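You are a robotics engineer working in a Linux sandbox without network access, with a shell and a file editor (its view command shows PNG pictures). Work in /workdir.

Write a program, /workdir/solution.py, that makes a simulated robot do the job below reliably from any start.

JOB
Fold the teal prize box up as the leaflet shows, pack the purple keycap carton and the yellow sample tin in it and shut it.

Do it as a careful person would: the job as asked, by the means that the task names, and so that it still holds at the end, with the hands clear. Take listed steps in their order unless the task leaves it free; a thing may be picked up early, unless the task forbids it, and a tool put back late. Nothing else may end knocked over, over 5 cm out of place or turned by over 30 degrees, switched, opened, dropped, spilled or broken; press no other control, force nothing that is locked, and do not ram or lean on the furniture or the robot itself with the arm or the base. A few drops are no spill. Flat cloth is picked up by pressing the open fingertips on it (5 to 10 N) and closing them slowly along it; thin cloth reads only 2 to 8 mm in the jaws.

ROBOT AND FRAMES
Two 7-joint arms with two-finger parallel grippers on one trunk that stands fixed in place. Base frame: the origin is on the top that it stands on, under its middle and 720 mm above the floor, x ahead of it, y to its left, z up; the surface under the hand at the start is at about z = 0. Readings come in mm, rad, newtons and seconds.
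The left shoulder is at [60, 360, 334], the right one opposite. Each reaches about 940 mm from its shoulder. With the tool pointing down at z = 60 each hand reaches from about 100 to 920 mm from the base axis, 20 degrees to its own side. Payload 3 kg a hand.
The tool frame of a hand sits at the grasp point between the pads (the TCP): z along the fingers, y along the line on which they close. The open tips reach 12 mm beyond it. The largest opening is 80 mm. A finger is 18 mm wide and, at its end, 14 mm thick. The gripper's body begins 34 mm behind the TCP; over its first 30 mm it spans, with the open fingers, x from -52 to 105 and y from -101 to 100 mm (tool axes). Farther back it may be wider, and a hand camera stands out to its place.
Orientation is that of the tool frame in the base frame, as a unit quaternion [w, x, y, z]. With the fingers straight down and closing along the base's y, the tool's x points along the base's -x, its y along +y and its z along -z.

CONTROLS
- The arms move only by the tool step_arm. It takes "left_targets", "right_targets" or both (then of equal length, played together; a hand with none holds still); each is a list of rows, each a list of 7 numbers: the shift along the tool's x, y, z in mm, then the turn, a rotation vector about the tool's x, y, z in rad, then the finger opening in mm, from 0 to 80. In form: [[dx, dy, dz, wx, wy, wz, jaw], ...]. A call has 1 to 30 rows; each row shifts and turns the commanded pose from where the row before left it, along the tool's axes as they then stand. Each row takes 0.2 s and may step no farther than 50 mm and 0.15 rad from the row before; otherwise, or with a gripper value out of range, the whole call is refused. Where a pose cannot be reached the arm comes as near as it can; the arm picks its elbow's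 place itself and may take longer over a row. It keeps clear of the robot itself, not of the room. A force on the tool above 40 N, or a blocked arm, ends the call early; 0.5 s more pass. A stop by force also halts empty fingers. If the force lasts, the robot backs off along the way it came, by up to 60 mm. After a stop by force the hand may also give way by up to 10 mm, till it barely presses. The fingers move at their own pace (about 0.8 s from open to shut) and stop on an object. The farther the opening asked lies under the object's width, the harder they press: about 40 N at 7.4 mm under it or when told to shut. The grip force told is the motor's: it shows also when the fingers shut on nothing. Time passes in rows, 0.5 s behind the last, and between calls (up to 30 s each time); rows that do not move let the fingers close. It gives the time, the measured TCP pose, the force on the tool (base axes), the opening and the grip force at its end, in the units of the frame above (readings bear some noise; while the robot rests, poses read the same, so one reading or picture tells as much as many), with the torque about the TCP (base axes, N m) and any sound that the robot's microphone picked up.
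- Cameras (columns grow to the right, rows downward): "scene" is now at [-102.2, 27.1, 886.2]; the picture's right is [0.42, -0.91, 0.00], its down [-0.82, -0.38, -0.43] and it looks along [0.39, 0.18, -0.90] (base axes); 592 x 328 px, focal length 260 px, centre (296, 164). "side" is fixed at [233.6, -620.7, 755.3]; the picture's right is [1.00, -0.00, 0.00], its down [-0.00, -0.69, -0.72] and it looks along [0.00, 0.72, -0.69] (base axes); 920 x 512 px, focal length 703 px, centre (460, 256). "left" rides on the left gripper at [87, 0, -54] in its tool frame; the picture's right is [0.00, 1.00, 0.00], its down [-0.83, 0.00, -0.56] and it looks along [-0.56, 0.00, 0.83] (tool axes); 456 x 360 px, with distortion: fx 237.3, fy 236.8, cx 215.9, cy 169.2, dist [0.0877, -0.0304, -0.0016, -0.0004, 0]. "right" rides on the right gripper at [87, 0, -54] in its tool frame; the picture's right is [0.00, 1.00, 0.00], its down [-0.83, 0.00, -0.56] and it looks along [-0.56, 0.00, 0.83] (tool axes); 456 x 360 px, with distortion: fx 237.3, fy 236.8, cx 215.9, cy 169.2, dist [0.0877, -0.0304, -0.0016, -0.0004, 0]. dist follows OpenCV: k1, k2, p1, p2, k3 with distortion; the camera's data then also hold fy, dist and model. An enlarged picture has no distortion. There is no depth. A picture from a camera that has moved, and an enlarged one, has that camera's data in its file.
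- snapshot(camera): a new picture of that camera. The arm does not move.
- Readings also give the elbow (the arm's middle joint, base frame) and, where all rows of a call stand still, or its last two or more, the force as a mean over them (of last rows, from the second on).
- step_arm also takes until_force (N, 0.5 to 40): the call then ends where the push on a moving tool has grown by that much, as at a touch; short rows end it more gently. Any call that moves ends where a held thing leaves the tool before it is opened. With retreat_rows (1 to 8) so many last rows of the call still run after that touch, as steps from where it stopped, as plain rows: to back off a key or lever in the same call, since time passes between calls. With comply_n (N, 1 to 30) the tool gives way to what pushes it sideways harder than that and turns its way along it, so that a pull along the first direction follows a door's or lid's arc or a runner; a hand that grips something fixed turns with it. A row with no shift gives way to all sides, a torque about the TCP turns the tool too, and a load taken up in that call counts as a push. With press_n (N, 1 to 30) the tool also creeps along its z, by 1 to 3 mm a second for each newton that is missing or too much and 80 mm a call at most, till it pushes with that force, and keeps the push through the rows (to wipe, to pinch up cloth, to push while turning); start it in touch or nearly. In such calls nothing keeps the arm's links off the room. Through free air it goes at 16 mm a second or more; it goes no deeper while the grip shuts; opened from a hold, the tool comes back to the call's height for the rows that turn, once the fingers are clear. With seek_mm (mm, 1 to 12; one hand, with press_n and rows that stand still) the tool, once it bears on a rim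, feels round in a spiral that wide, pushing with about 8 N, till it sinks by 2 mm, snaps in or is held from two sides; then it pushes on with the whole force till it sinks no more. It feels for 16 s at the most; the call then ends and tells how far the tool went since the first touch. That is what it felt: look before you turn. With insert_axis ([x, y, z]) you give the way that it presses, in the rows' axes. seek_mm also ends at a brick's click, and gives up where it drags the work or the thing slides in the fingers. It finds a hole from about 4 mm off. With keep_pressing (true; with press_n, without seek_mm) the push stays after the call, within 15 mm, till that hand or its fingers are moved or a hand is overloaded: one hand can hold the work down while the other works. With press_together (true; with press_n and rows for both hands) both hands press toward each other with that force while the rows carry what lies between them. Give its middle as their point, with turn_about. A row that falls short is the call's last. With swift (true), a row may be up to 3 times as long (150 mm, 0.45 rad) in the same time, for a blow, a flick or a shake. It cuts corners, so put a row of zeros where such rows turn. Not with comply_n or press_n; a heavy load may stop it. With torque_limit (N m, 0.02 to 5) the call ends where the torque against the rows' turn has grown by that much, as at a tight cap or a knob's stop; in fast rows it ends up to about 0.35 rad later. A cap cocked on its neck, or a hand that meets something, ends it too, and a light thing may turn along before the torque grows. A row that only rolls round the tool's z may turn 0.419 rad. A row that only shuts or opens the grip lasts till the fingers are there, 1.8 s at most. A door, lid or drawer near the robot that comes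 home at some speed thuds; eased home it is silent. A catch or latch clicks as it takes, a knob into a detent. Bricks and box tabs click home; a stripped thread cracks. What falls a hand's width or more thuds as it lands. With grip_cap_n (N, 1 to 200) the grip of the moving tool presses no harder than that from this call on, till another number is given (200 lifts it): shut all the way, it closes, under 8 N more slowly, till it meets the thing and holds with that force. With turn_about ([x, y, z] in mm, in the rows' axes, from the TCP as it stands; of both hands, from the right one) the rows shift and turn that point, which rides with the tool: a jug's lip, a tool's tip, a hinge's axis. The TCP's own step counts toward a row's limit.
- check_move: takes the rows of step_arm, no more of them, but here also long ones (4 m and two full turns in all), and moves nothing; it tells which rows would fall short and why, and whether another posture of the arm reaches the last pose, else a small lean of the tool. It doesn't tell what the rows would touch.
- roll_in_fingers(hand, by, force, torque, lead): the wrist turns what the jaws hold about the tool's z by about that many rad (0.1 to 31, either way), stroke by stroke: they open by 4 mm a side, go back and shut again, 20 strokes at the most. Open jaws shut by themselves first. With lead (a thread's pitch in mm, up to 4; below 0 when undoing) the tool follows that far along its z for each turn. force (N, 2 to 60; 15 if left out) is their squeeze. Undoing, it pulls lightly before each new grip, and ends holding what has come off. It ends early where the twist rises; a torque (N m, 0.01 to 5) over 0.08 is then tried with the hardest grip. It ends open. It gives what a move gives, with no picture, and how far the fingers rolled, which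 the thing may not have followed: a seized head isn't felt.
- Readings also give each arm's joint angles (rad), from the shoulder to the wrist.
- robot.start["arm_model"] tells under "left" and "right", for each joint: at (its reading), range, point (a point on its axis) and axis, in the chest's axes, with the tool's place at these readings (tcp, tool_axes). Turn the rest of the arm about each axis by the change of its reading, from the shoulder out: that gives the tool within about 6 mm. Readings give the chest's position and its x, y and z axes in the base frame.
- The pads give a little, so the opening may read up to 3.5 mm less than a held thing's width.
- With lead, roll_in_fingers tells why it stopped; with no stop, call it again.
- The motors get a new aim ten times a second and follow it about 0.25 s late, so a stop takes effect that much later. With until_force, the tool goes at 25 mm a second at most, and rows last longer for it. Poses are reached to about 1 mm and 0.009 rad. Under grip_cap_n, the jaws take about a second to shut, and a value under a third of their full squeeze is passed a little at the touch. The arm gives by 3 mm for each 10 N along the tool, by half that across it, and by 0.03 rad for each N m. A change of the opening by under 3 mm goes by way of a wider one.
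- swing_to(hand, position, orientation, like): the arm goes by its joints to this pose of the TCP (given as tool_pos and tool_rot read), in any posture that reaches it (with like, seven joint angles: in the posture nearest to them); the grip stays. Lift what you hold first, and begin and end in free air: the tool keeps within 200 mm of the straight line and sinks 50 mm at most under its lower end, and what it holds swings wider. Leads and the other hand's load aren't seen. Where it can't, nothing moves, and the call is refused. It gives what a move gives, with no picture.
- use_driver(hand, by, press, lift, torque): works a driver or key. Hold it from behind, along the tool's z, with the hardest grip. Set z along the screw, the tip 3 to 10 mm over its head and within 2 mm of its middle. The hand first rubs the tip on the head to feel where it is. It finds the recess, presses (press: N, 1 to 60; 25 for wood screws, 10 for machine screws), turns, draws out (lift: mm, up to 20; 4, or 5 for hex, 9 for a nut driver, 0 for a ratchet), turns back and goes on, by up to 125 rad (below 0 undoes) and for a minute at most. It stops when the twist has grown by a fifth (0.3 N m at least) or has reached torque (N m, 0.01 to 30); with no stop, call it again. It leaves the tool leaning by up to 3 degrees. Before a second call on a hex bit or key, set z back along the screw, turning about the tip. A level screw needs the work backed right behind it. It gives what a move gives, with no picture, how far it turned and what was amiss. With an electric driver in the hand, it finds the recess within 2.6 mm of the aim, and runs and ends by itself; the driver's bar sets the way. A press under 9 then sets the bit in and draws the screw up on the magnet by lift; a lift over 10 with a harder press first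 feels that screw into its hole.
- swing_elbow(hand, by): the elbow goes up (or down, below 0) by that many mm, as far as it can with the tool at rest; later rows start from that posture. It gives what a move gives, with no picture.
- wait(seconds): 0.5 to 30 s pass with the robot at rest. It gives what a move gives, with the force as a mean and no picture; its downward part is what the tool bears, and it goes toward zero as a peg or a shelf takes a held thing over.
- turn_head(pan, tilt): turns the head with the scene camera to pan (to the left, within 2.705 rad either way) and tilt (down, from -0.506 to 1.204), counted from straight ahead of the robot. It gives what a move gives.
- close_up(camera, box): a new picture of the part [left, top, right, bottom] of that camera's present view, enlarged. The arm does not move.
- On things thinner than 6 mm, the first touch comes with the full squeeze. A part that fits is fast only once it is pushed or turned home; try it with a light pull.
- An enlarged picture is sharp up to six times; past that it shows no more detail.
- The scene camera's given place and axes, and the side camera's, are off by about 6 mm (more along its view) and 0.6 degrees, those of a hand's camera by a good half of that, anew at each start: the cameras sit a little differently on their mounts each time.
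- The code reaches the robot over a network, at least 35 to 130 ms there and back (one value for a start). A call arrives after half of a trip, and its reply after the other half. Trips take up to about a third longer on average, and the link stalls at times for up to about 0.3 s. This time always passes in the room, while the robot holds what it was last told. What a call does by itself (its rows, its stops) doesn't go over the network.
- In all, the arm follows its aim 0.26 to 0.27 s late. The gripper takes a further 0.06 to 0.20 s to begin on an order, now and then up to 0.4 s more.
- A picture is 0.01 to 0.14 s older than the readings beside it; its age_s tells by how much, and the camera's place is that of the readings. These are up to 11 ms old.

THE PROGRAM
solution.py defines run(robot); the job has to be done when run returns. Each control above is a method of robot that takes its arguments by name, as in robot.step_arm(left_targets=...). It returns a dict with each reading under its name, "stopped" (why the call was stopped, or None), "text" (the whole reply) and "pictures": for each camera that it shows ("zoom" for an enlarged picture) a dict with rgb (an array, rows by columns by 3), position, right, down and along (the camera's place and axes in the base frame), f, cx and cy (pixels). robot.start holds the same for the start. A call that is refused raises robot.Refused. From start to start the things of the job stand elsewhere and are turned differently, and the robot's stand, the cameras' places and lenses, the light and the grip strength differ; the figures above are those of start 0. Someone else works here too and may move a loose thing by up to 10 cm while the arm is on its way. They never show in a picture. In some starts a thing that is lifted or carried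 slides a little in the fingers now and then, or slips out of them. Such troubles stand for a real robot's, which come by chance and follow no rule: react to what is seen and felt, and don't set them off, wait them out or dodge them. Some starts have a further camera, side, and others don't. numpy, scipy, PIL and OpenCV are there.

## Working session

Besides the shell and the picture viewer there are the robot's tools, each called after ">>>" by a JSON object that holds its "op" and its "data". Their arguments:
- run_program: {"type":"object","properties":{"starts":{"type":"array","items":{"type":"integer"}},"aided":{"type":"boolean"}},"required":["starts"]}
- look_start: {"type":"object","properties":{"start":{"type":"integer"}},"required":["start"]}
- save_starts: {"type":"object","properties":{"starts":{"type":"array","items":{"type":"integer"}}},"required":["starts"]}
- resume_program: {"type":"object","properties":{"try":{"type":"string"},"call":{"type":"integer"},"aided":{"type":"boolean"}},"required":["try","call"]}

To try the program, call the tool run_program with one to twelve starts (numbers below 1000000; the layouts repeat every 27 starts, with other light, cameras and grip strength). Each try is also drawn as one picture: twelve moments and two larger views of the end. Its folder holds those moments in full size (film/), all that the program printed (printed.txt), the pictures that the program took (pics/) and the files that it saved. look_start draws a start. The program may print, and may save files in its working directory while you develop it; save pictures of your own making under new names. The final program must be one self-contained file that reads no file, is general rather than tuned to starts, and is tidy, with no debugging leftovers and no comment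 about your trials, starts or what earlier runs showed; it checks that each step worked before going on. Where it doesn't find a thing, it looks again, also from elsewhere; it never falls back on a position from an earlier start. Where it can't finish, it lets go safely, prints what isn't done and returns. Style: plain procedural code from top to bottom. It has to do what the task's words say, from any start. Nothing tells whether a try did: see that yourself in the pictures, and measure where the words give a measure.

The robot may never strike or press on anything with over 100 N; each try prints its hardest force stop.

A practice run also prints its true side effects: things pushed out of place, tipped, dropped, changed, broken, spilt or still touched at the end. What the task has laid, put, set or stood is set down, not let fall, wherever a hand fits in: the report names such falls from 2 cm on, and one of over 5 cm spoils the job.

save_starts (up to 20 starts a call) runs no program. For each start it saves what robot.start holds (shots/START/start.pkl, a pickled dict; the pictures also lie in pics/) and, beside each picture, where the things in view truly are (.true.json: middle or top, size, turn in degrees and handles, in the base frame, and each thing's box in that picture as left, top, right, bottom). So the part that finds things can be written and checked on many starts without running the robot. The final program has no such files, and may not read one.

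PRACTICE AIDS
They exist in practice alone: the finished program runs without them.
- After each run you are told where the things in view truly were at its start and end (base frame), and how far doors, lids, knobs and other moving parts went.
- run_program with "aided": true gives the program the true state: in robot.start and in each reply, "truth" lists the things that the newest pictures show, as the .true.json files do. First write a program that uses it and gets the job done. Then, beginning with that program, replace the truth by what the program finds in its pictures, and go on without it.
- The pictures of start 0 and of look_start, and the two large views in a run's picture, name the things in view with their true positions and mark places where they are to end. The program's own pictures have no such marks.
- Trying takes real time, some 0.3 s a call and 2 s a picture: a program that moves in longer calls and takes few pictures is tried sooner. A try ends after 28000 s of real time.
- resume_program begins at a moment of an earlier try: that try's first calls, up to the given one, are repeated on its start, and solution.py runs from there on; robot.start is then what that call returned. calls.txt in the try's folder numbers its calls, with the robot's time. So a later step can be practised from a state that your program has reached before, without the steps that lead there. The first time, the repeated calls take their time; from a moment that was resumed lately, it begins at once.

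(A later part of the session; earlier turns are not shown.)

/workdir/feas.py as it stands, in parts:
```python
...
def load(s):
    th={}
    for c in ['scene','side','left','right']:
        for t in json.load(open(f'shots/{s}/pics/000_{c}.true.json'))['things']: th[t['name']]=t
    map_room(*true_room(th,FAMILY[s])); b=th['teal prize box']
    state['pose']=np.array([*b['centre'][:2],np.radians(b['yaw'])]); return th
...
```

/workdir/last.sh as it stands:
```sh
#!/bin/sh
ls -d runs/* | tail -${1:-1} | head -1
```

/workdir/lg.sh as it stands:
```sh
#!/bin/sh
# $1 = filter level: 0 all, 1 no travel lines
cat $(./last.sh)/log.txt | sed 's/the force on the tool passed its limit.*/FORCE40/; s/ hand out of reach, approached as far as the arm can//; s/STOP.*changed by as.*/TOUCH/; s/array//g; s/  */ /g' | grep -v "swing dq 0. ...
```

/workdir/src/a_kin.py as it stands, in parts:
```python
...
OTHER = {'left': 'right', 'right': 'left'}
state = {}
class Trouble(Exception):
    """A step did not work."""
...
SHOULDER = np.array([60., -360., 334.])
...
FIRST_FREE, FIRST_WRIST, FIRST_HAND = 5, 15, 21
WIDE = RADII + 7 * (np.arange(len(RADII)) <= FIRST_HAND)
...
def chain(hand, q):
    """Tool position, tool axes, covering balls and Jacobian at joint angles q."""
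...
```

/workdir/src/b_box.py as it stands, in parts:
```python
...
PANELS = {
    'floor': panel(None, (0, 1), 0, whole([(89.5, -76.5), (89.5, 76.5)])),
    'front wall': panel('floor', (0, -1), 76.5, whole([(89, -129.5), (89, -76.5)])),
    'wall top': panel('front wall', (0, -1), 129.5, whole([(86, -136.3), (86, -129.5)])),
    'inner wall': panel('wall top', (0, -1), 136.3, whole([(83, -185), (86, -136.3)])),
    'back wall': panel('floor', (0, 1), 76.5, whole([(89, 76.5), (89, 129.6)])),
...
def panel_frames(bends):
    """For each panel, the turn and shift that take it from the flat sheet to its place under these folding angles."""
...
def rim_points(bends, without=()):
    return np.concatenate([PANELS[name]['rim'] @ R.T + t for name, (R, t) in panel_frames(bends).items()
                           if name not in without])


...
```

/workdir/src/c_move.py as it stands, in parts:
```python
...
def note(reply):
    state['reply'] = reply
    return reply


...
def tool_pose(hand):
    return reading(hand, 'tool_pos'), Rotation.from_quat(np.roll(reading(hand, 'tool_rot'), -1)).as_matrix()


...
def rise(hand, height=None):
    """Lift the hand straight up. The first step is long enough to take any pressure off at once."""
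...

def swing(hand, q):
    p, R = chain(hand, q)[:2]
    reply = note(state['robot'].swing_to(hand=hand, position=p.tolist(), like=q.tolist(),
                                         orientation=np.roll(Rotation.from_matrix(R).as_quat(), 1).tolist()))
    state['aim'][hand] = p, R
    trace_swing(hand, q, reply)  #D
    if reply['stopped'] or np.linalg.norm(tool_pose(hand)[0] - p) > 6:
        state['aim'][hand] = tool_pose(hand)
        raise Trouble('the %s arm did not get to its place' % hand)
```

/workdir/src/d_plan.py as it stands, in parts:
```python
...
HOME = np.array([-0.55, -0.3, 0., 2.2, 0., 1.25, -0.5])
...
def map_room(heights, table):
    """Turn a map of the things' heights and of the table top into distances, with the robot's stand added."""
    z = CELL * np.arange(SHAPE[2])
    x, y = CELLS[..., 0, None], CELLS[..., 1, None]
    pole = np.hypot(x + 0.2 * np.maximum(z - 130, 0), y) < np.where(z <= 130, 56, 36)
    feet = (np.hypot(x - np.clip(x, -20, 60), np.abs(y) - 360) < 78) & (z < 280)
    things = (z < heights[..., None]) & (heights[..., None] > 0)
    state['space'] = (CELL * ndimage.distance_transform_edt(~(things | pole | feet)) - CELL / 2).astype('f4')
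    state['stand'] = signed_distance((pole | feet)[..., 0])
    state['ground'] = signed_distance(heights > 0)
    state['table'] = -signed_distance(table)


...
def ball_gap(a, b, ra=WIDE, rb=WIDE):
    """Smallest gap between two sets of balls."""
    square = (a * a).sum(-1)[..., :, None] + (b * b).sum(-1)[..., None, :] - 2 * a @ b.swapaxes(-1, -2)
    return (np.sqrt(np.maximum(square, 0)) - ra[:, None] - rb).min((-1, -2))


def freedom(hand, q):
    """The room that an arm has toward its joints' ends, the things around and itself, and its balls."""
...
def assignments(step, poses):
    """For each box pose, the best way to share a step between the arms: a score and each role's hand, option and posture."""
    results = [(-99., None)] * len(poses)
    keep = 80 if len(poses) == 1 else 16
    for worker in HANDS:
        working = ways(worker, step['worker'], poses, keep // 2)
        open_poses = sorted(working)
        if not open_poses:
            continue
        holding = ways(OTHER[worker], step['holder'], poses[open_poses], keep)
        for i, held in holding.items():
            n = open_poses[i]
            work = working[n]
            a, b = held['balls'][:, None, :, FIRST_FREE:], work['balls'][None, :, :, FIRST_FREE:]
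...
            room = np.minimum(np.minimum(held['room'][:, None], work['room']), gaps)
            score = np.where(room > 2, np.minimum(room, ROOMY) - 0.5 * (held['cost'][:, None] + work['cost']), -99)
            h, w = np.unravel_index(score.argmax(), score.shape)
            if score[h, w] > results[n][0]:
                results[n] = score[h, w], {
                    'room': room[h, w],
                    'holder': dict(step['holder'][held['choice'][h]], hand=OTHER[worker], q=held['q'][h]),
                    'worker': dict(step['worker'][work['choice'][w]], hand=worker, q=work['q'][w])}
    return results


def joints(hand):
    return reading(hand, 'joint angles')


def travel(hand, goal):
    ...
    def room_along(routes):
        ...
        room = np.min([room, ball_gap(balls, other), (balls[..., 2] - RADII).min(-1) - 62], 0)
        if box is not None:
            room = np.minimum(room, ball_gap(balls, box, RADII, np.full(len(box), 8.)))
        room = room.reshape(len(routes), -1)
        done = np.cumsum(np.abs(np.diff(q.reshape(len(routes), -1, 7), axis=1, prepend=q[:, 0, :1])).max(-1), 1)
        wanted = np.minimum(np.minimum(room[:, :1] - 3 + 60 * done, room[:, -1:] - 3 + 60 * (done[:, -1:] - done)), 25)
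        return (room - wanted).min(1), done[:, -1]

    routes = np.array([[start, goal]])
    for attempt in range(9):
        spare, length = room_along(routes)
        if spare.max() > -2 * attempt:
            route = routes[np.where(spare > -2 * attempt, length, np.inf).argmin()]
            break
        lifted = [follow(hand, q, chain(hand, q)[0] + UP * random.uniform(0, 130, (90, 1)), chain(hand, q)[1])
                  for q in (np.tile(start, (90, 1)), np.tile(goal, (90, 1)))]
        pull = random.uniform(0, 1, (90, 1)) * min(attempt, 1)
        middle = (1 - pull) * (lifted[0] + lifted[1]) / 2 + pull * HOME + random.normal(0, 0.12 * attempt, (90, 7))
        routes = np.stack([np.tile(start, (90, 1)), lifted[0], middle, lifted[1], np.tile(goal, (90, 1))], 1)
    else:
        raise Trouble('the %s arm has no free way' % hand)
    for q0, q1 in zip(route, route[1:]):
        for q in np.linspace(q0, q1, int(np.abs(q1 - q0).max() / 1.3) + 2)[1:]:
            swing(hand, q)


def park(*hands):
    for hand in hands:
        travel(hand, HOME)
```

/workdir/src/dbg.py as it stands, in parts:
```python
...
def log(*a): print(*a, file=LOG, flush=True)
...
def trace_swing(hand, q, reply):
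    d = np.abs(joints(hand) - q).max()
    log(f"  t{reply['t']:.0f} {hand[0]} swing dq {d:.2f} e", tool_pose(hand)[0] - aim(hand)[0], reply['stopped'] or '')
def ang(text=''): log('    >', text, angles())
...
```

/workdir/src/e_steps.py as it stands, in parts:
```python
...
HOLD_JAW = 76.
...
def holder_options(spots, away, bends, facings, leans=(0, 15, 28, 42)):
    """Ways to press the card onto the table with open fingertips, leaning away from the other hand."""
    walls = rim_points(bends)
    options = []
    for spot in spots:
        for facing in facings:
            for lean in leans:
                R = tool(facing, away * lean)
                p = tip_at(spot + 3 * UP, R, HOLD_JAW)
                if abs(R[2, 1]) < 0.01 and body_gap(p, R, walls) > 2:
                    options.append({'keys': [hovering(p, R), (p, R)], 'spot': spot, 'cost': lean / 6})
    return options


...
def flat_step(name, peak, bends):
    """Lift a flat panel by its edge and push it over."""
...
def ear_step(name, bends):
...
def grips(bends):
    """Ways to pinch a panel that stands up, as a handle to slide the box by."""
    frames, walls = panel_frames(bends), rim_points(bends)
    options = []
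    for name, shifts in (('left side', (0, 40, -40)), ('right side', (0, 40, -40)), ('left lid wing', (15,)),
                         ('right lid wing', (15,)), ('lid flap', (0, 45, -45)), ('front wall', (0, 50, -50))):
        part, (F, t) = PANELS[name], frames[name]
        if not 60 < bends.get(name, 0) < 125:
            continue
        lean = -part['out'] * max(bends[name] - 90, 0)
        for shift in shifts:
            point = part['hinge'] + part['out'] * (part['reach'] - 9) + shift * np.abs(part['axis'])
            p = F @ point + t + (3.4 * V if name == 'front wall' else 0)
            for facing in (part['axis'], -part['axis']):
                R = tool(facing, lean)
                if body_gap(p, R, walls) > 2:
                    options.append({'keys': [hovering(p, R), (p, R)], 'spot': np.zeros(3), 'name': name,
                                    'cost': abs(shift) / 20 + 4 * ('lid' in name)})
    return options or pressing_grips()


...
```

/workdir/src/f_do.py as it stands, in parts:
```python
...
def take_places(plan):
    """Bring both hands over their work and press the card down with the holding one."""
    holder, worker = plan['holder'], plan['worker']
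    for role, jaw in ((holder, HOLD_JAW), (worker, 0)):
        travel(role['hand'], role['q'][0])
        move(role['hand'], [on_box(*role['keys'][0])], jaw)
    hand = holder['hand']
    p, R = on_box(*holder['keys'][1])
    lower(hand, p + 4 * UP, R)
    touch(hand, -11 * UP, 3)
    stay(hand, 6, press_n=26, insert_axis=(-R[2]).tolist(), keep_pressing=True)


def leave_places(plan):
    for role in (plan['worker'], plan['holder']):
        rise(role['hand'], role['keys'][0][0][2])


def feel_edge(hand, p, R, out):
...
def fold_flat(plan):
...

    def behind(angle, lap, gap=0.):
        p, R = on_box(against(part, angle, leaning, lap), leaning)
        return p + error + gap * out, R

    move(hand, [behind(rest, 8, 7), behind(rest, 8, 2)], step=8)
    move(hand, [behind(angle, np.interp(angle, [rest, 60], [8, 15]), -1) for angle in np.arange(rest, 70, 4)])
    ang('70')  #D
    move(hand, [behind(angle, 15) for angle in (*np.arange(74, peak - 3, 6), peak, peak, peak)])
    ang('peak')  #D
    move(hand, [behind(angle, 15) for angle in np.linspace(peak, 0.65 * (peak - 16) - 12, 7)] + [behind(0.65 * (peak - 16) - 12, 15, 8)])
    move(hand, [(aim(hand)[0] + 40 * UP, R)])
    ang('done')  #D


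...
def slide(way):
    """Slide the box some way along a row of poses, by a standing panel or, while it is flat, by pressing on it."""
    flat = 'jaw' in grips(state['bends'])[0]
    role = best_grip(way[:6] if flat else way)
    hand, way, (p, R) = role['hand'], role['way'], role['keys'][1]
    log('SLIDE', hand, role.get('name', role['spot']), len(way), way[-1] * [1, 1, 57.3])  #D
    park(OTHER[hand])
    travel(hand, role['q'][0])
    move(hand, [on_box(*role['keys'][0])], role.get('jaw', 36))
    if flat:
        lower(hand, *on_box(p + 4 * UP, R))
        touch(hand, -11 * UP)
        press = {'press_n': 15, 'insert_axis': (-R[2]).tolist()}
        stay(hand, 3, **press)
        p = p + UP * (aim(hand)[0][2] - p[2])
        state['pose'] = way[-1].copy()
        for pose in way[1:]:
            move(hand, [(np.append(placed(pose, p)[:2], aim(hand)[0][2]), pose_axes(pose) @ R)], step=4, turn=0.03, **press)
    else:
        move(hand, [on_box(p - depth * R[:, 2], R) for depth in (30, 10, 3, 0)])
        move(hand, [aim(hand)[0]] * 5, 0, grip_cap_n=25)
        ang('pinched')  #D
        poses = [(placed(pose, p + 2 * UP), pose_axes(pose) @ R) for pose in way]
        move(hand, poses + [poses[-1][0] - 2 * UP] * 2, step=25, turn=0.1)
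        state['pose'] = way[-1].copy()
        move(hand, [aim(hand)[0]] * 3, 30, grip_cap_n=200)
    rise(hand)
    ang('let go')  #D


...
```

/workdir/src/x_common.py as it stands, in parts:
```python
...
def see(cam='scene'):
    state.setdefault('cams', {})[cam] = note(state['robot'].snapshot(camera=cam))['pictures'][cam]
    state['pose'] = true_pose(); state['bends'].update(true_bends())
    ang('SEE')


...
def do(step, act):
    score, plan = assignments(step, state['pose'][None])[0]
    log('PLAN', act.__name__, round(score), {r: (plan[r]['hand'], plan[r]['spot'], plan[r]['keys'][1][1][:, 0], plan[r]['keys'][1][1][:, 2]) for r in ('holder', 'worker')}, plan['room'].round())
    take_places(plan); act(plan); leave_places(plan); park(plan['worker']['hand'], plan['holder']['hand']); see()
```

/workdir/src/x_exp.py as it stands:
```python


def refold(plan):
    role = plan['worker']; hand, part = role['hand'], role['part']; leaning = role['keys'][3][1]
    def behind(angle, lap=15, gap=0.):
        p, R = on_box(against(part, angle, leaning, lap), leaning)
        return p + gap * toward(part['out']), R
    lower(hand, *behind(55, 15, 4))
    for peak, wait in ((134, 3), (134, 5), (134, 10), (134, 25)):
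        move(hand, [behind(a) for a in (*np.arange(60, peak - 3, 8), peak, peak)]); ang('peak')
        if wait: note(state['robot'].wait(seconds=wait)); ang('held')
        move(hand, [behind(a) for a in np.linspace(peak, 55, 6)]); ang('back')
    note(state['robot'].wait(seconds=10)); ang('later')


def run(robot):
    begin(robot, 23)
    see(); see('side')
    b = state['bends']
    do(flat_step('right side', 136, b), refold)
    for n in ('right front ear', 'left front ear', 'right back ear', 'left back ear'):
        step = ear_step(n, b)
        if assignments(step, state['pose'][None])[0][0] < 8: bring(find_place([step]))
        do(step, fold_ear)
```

```bash
cd /workdir; ./lg.sh 1
```

```text
 > SEE @[[300, 150, 2], 45, 0]
 > SEE @[[300, 150, 2], 45, 0]
PLAN refold 21 {'holder': ('right', ([-76.5, 0. , 0. ]), ([-1., 0., 0.]), ([ 0., 0., -1.])), 'worker': ('left', ([157.1, 0. , 0. ]), ([1., 0., 0.]), ([ 0., 0., -1.]))} 54
 t458 r [-76.9 0.1 15.2] e [-0.4 0.1 0. ] F [-9. -4.2 26.4] j 75.7 
 t464 l [76.8 1. 38.5] e [0.4 1. 0.1] F [ 4.5 -0.4 0. ] j 0.1 
 > peak FW=6 IW=-1 LBE=-7 LFE=-7 LS=82 RFE=-7 RS=134 WT=-1 @[[300, 150, 2], 45, 0]
 > held FW=6 IW=-1 LBE=-7 LFE=-7 LS=82 RFE=-7 RS=134 WT=-1 @[[300, 150, 2], 45, 0]
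 > back FW=4 IW=-1 LBE=-7 LFE=-7 LS=82 RFE=-4 RS=77 WT=-1 @[[300, 151, 2], 45, 0]
 t472 l [77.3 0.5 39. ] e [0.9 0.5 0.6] F [3.4 0.7 0.8] j 0.1 
 > peak FW=6 IW=-1 LBE=-7 LFE=-7 LS=82 RFE=-7 RS=133 WT=-1 @[[300, 151, 2], 45, 0]
 > held FW=6 IW=-1 LBE=-7 LFE=-7 LS=82 RFE=-7 RS=133 WT=-1 @[[300, 151, 2], 45, 0]
 > back FW=4 IW=-1 LBE=-7 LFE=-7 LS=82 RFE=-4 RS=79 WT=-1 @[[300, 151, 2], 45, 0]
 t482 l [77.1 0.8 39.6] e [0.7 0.8 1.2] F [3.2 0.1 0.6] j 0.1 
 > peak FW=6 IW=-1 LBE=-7 LFE=-7 LS=82 RFE=-7 RS=134 WT=-1 @[[300, 151, 2], 45, 0]
 > held FW=6 IW=-1 LBE=-7 LFE=-7 LS=82 RFE=-7 RS=134 WT=-1 @[[300, 151, 2], 45, 0]
 > back FW=4 IW=-1 LBE=-7 LFE=-7 LS=82 RFE=-4 RS=79 WT=-1 @[[300, 151, 2], 45, 0]
 t498 l [77.1 0.8 39.1] e [0.6 0.8 0.7] F [ 1.8 -0.5 2.1] j 0.1 
 > peak FW=6 IW=-1 LBE=-7 LFE=-7 LS=82 RBE=-1 RFE=-7 RS=135 WT=-1 @[[300, 152, 2], 45, 0]
 > held FW=6 IW=-1 LBE=-7 LFE=-7 LS=82 RBE=-2 RFE=-7 RS=135 WT=-1 @[[301, 152, 2], 45, 0]
 > back FW=4 IW=-1 LBE=-7 LFE=-7 LS=82 RBE=-1 RFE=-4 RS=81 WT=-1 @[[301, 152, 2], 45, 0]
 > later FW=4 IW=-1 LBE=-7 LFE=-7 LS=82 RBE=-1 RFE=-4 RS=80 WT=-1 @[[301, 152, 2], 45, 0]
 > SEE FW=4 IW=-1 LBE=-7 LFE=-7 LS=82 RBE=-1 RFE=-4 RS=80 WT=-1 @[[301, 152, 2], 45, 0]
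PLACE [300. 40. 50.] 21.963390350341797 116.46491942436671 190
SLIDE left right side 6 [300. 40. 50.]
 t572 l swing dq 0.12 e [-0.6 -0.4 0.1] 
 t576 l [97.7 -0.5 44.6] e [ 0.4 -0.5 -0.2] F [1.1 0.4 2. ] j 2.9 
 > pinched FW=4 IW=-1 LBE=-7 LFE=-7 LS=82 RBE=-1 RFE=-5 RS=90 WT=-1 @[[306, 158, 2], 45, 0]
 > let go FW=4 IW=-1 LBE=-7 LFE=-7 LS=82 RBE=-1 RFE=-4 RS=81 WT=-1 @[[304, 46, 2], 50, 0]
 t583 l swing dq 0.10 e [-0.1 0.3 0.2] 
 > SEE FW=4 IW=-1 LBE=-7 LFE=-7 LS=82 RBE=-1 RFE=-4 RS=81 WT=-1 @[[304, 46, 2], 50, 0]
PLAN fold_ear 22 {'holder': ('right', ([ 0., 250., 0.]), ([ 0., -1., 0.]), ([ 0., 0., -1.])), 'worker': ('left', ([0., 0., 0.]), ([1., 0., 0.]), ([ 0., 0., -1.]))} 26.0
 t592 r swing dq 0.18 e [ 0.3 -0.4 0.6] 
```

```bash
cd /workdir; tail -4 runs/029_start23/calls.txt; tail -22 runs/029_start23/full.txt | cut -c1-200 | grep -E "right_(tool|joint)|left_joint"; cat > t.py <<'E'
exec(open('/workdir/feas.py').read().split("if __name__")[0])
load(23); state['pose']=np.array([304,46,np.radians(50)]); b={'right side':81,'left side':82}
sc,pl=assignments(ear_step('right front ear',b),state['pose'][None])[0]
np.set_printoptions(precision=2)
g=pl['holder']['q'][0]; print(g, chain('right',g)[:2])
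for k in np.linspace(0,1,11):
    q=HOME+(g-HOME)*k; r,B=freedom('right',q); print(round(k,1),q,chain('right',q)[0].round(),r.round(),ball_gap(B,chain('left',HOME)[2]).round())
E
python3 t.py
```

```text
273 584.9 s swing_to
274 587.1 s swing_to
275 587.2 s snapshot
276 591.7 s swing_to
left_joint angles: [-0.539, -0.3, -0.01, 2.203, -0.002, 1.25, -0.499]
right_tool_pos: [543.9, -117.6, 266.4]
right_tool_rot: [-0.001, -0.563, 0.827, 0.001]
right_joint angles: [0.288, 0.056, 0.178, 2.178, -0.01, 0.908, -0.723]
[ 1.48  0.42  0.    2.15 -0.    0.57 -0.97] (array([112.49, 206.7 , 105.  ]), array([[ 0.77, -0.64, -0.  ],
       [-0.64, -0.77,  0.  ],
       [ 0.  ,  0.  , -1.  ]]))
0.0 [-0.55 -0.3   0.    2.2   0.    1.25 -0.5 ] [ 454. -601.  406.] 209.0 463.0
0.1 [-0.35 -0.23  0.    2.2  -0.    1.18 -0.55] [ 513. -524.  381.] 210.0 457.0
0.2 [-0.14 -0.16  0.    2.19 -0.    1.11 -0.59] [ 554. -432.  354.] 212.0 454.0
0.3 [ 0.06 -0.09  0.    2.19 -0.    1.05 -0.64] [ 574. -330.  326.] 213.0 454.0
0.4 [ 0.26 -0.01  0.    2.18 -0.    0.98 -0.69] [ 571. -223.  296.] 187.0 457.0
0.5 [ 0.46  0.06  0.    2.18 -0.    0.91 -0.73] [ 544. -118.  266.] 156.0 403.0
0.6 [ 0.67  0.13  0.    2.17 -0.    0.84 -0.78] [493. -19. 235.] 85.0 305.0
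0.7 [ 0.87  0.2   0.    2.17 -0.    0.78 -0.83] [421.  67. 203.] 105.0 206.0
0.8 [ 1.07  0.27  0.    2.16 -0.    0.71 -0.87] [330. 136. 171.] 170.0 114.0
0.9 [ 1.28  0.34  0.    2.16 -0.    0.64 -0.92] [225. 183. 138.] 101.0 51.0
1.0 [ 1.48  0.42  0.    2.15 -0.    0.57 -0.97] [112. 207. 105.] 29.0 -25.0
```

```bash
cd /workdir; python3 - <<'E'
s=open('src/d_plan.py').read()
s=s.replace("""    things = (z <""","""    shoulders = np.sqrt((x - SHOULDER[0]) ** 2 + (np.abs(y) + SHOULDER[1]) ** 2 + (z - SHOULDER[2]) ** 2) < 100
    things = (z <""").replace("~(things | pole | feet)","~(things | pole | feet | shoulders)")
s=s.replace("""            a, b = held['balls'][:, None, :, FIRST_FREE:], work['balls'][None, :, :, FIRST_FREE:]
            gaps = np.minimum(ball_gap(a[:, :, -1:], b, WIDE[FIRST_FREE:], WIDE[FIRST_FREE:]).min(-1),
                              ball_gap(a[:, :, 0], b[:, :, 0], WIDE[FIRST_FREE:], WIDE[FIRST_FREE:]))
""","""            a, b = held['balls'][:, None], work['balls'][None]
            gaps = np.minimum(ball_gap(a[:, :, -1:], b).min(-1), ball_gap(a[:, :, 0], b[:, :, 0]))
""")
s=s.replace("""    routes = np.array([[start, goal]])
    for attempt in range(9):
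        spare, length = room_along(routes)
        if spare.max() > -2 * attempt:
            route = routes[np.where(spare > -2 * attempt, length, np.inf).argmin()]
            break
""","""    routes = np.array([[start, goal]])
    for attempt in range(9):
        spare, length = room_along(routes)
        if spare.max() > -2 * attempt:
            route = routes[np.where(spare > -2 * attempt, length, np.inf).argmin()]
            if all(swing(hand, q) for q0, q1 in zip(route, route[1:])
                   for q in np.linspace(q0, q1, int(np.abs(q1 - q0).max() / 1.4) + 2)[1:]):
                return
            start = joints(hand)
""")
s=s.replace("""    else:
        raise Trouble('the %s arm has no free way' % hand)
    for q0, q1 in zip(route, route[1:]):
        for q in np.linspace(q0, q1, int(np.abs(q1 - q0).max() / 1.3) + 2)[1:]:
            swing(hand, q)
""","""    raise Trouble('the %s arm has no free way' % hand)
""")
open('src/d_plan.py','w').write(s)
s=open('src/c_move.py').read()
s=s[:s.index("def swing(")]+'''def swing(hand, q):
    """Go to a posture by the joints. Returns False if the robot refuses."""
    robot = state['robot']
    p, R = chain(hand, q)[:2]
    try:
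        reply = note(robot.swing_to(hand=hand, position=p.tolist(), like=q.tolist(),
                                    orientation=np.roll(Rotation.from_matrix(R).as_quat(), 1).tolist()))
    except robot.Refused:
        log('  REFUSED swing', hand, q.round(2).tolist(), p)  #D
        return False
    state['aim'][hand] = p, R
    trace_swing(hand, q, reply)  #D
    if reply['stopped'] or np.linalg.norm(tool_pose(hand)[0] - p) > 6:
        state['aim'][hand] = tool_pose(hand)
        raise Trouble('the %s arm did not get to its place' % hand)
    return True
'''
open('src/c_move.py','w').write(s)
s=open('src/f_do.py').read()
s=s.replace("""    for role, jaw in ((holder, HOLD_JAW), (worker, 0)):
""","""    order = [(holder, HOLD_JAW), (worker, 0)]
    order.sort(key=lambda pair: -ball_gap(chain(pair[0]['hand'], pair[0]['q'][0])[2], chain(OTHER[pair[0]['hand']], HOME)[2]))
    plan['order'] = [role['hand'] for role, _ in order]
    for role, jaw in order:
""")
s=s.replace("""        rise(role['hand'], role['keys'][0][0][2])
""","""        rise(role['hand'], role['keys'][0][0][2])
    park(*plan['order'][::-1])
""")
s=s.replace("(*np.arange(74, peak - 3, 6), peak, peak, peak)])\n","(*np.arange(74, peak - 3, 6), peak)])\n    note(state['robot'].wait(seconds=5))\n")
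s=s.replace("role.get('jaw', 36)","role.get('jaw', 40)")
open('src/f_do.py','w').write(s)
s=open('src/e_steps.py').read()
s=s.replace("""        part, (F, t) = PANELS[name], frames[name]
        if not 60 < bends.get(name, 0) < 125:
            continue
""","""        if not 60 < bends.get(name, 0) < 125:
            continue
        part, (F, t) = PANELS[name], panel_frames({name: max(bends[name], 90)})[name]
""").replace("frames, walls = panel_frames(bends), rim_points(bends)","walls = rim_points(bends)")
open('src/e_steps.py','w').write(s)
s=open('src/x_common.py').read()
s=s.replace("leave_places(plan); park(plan['worker']['hand'], plan['holder']['hand']); see()","leave_places(plan); see()")
s=s.replace("    ang('SEE')","    ang('SEE')\n    if cam == 'scene' and 'side' in state['cams']: see('side')")
open('src/x_common.py','w').write(s)
s=open('src/x_exp.py').read()
s=s.replace("    do(flat_step('right side', 136, b), refold)\n","")
s=s[s.index("def run"):]
open('src/x_exp.py','w').write("\n\n"+s)
E
./mk.sh
```

```text
(no output)
```

>>> {"op": "resume_program", "data": {"try": "029_start23", "call": 275, "aided": true}}

```text
start 23: the program crashed; ended at 620 s after 17 calls; force stops 0; side effects: prize box lid is still touched; picture: runs/030_start23/film.png
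truly, at the start (base frame, mm): teal prize box middle [121.0, 161.0, 2.0], turned -83.0 degrees; purple keycap carton middle [94.0, 625.0, 16.0], turned -34.0 degrees; teal prize box inside top [122.0, 161.0, 3.0], turned -83.0 degrees; yellow sample tin middle [162.0, 579.0, 16.0], turned -34.0 degrees; prizes board middle [121.0, 593.0, 4.0], turned -34.0 degrees; leaflet middle [648.0, 267.0, 133.0], turned -90.0 degrees; teal prize box right lid wing middle [336.0, 80.0, 2.0], turned to 0.0 degrees (shut 90.0, open 0.0); teal prize box lid flap middle [413.0, 195.0, 2.0], turned to -0.0 degrees (shut 90.0, open 0.0); orange t-shirt middle [358.0, 668.0, 28.0]; teal t-shirt middle [606.0, -289.0, 28.0]; teal prize box lid middle [321.0, 184.0, 2.0], turned to -0.0 degrees (shut 90.0, open 0.0); folded purple t-shirt middle [370.0, -281.0, 31.0], turned -89.0 degrees; teal prize box right back ear middle [236.0, 57.0, 2.0], turned to 0.0 degrees (shut 90.0, open 0.0); folded purple t-shirt middle [364.0, -276.0, 10.0], turned -91.0 degrees
truly, at the end (base frame, mm): teal prize box middle [304.0, 47.0, 2.0], turned 50.0 degrees; purple keycap carton middle [94.0, 625.0, 16.0], turned -34.0 degrees; teal prize box inside top [303.0, 48.0, 3.0], turned 50.0 degrees; yellow sample tin middle [162.0, 579.0, 16.0], turned -34.0 degrees; teal prize box lid middle [150.0, 176.0, 1.0], turned to 0.1 degrees (shut 90.0, open 0.0); teal prize box back wall middle [225.0, 113.0, 2.0], turned to -0.1 degrees (shut 90.0, open 0.0); teal prize box right front ear middle [445.0, 55.0, 27.0], turned to -4.4 degrees (shut 90.0, open 0.0); teal prize box right lid wing middle [215.0, 259.0, 2.0], turned to 0.1 degrees (shut 90.0, open 0.0); teal prize box left lid wing middle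 [80.0, 97.0, 2.0], turned to 0.2 degrees (shut 90.0, open 0.0); teal prize box lid flap middle [78.0, 236.0, 2.0], turned to 0.1 degrees (shut 90.0, open 0.0); teal prize box right back ear middle [286.0, 185.0, 28.0], turned to -0.8 degrees (shut 90.0, open 0.0); teal prize box left back ear middle [164.0, 38.0, 27.0], turned to -7.2 degrees (shut 90.0, open 0.0); teal prize box right side middle [365.0, 119.0, 28.0], turned to 80.0 degrees (shut 90.0, open 0.0); teal prize box front wall middle [383.0, -19.0, 3.0], turned to 4.1 degrees (shut 90.0, open 0.0); teal prize box wall top middle [406.0, -39.0, 5.0], turned to -1.2 degrees (shut 90.0, open 0.0); teal prize box inner wall middle [429.0, -57.0, 7.0], turned to -0.9 degrees (shut 90.0, open 0.0)
truly, parts that move: teal prize box right lid wing turns from 90 (shut) to 0 (open) degrees: 0 at the start, 0 to 0.1 on the way, 0.1 at the end; teal prize box lid flap turns from 90 (shut) to 0 (open) degrees: -0 at the start, -0 to 0.1 on the way, 0.1 at the end; teal prize box lid turns from 90 (shut) to 0 (open) degrees: -0 at the start, -0.1 to 0.1 on the way, 0.1 at the end; teal prize box right back ear turns from 90 (shut) to 0 (open) degrees: 0 at the start, -0.8 to 0.1 on the way, -0.8 at the end; teal prize box inner wall turns from 90 (shut) to 0 (open) degrees: -1 at the start, -1 to -0.9 on the way, -0.9 at the end; teal prize box wall top turns from 90 (shut) to 0 (open) degrees: -1.3 at the start, -1.3 to -1.2 on the way, -1.2 at the end; teal prize box left front ear turns from 90 (shut) to 0 (open) degrees: -7.2 at the start, -7.2 to -7.2 on the way, -7.2 at the end; teal prize box front wall turns from 90 (shut) to 0 (open) degrees: 4.7 at the start, 3.6 to 5.5 on the way, 4.1 at the end
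Traceback (most recent call last):
  File "solution.py", line 953, in run
    do(step, fold_ear)
    ~~^^^^^^^^^^^^^^^^
  File "solution.py", line 943, in do
    take_places(plan); act(plan); leave_places(plan); see()
                       ~~~^^^^^^
  File "solution.py", line 826, in fold_ear
    lower(hand, *behind(0, 8))
                 ~~~~~~^^^^^^
  File "solution.py", line 817, in behind
    side = np.interp(angle, [0, 60, 110, 160], [state['bends'][name.split()[0] + ' side'], 84, 78, 68])
                                                ~~~~~~~~~~~~~~^^^^^^^^^^^^^^^^^^^^^^^^^^^
KeyError: 'right side'
```

```bash
cd /workdir; ./lg.sh 1
```

```text
 > SEE @[[304, 46, 2], 50, 0]
 > SEE @[[304, 46, 2], 50, 0]
PLAN fold_ear 21 {'holder': ('right', ([ 0., 185., 0.]), ([1., 0., 0.]), ([ 0., 0., -1.])), 'worker': ('left', ([0., 0., 0.]), ([1., 0., 0.]), ([ 0., 0., -1.]))} 24.0
 t610 r swing dq 0.13 e [-0.2 -0.2 0.7] 
 t620 r [ 0.6 184.7 15.1] e [ 0.6 -0.3 0. ] F [-6.9 -5.1 25.9] j 76.0 
```

```bash
cd /workdir && ls && wc -l src/*
```

```text
__pycache__
arm.py
exp.py
feas.py
feas1.py
geo.py
k2.py
kin.py
last.sh
lg.sh
lib0.py
maps.py
mk.sh
mont.py
ov.py
pics
pr.py
pr2.py
prim.py
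runs
shots
solution.py
src
start0
t.py
tmp
  131 src/a_kin.py
   69 src/b_box.py
  110 src/c_move.py
  172 src/d_plan.py
   39 src/dbg.py
  171 src/e_steps.py
  179 src/f_do.py
   26 src/truth_room.py
   46 src/x_common.py
   10 src/x_exp.py
  953 total
```

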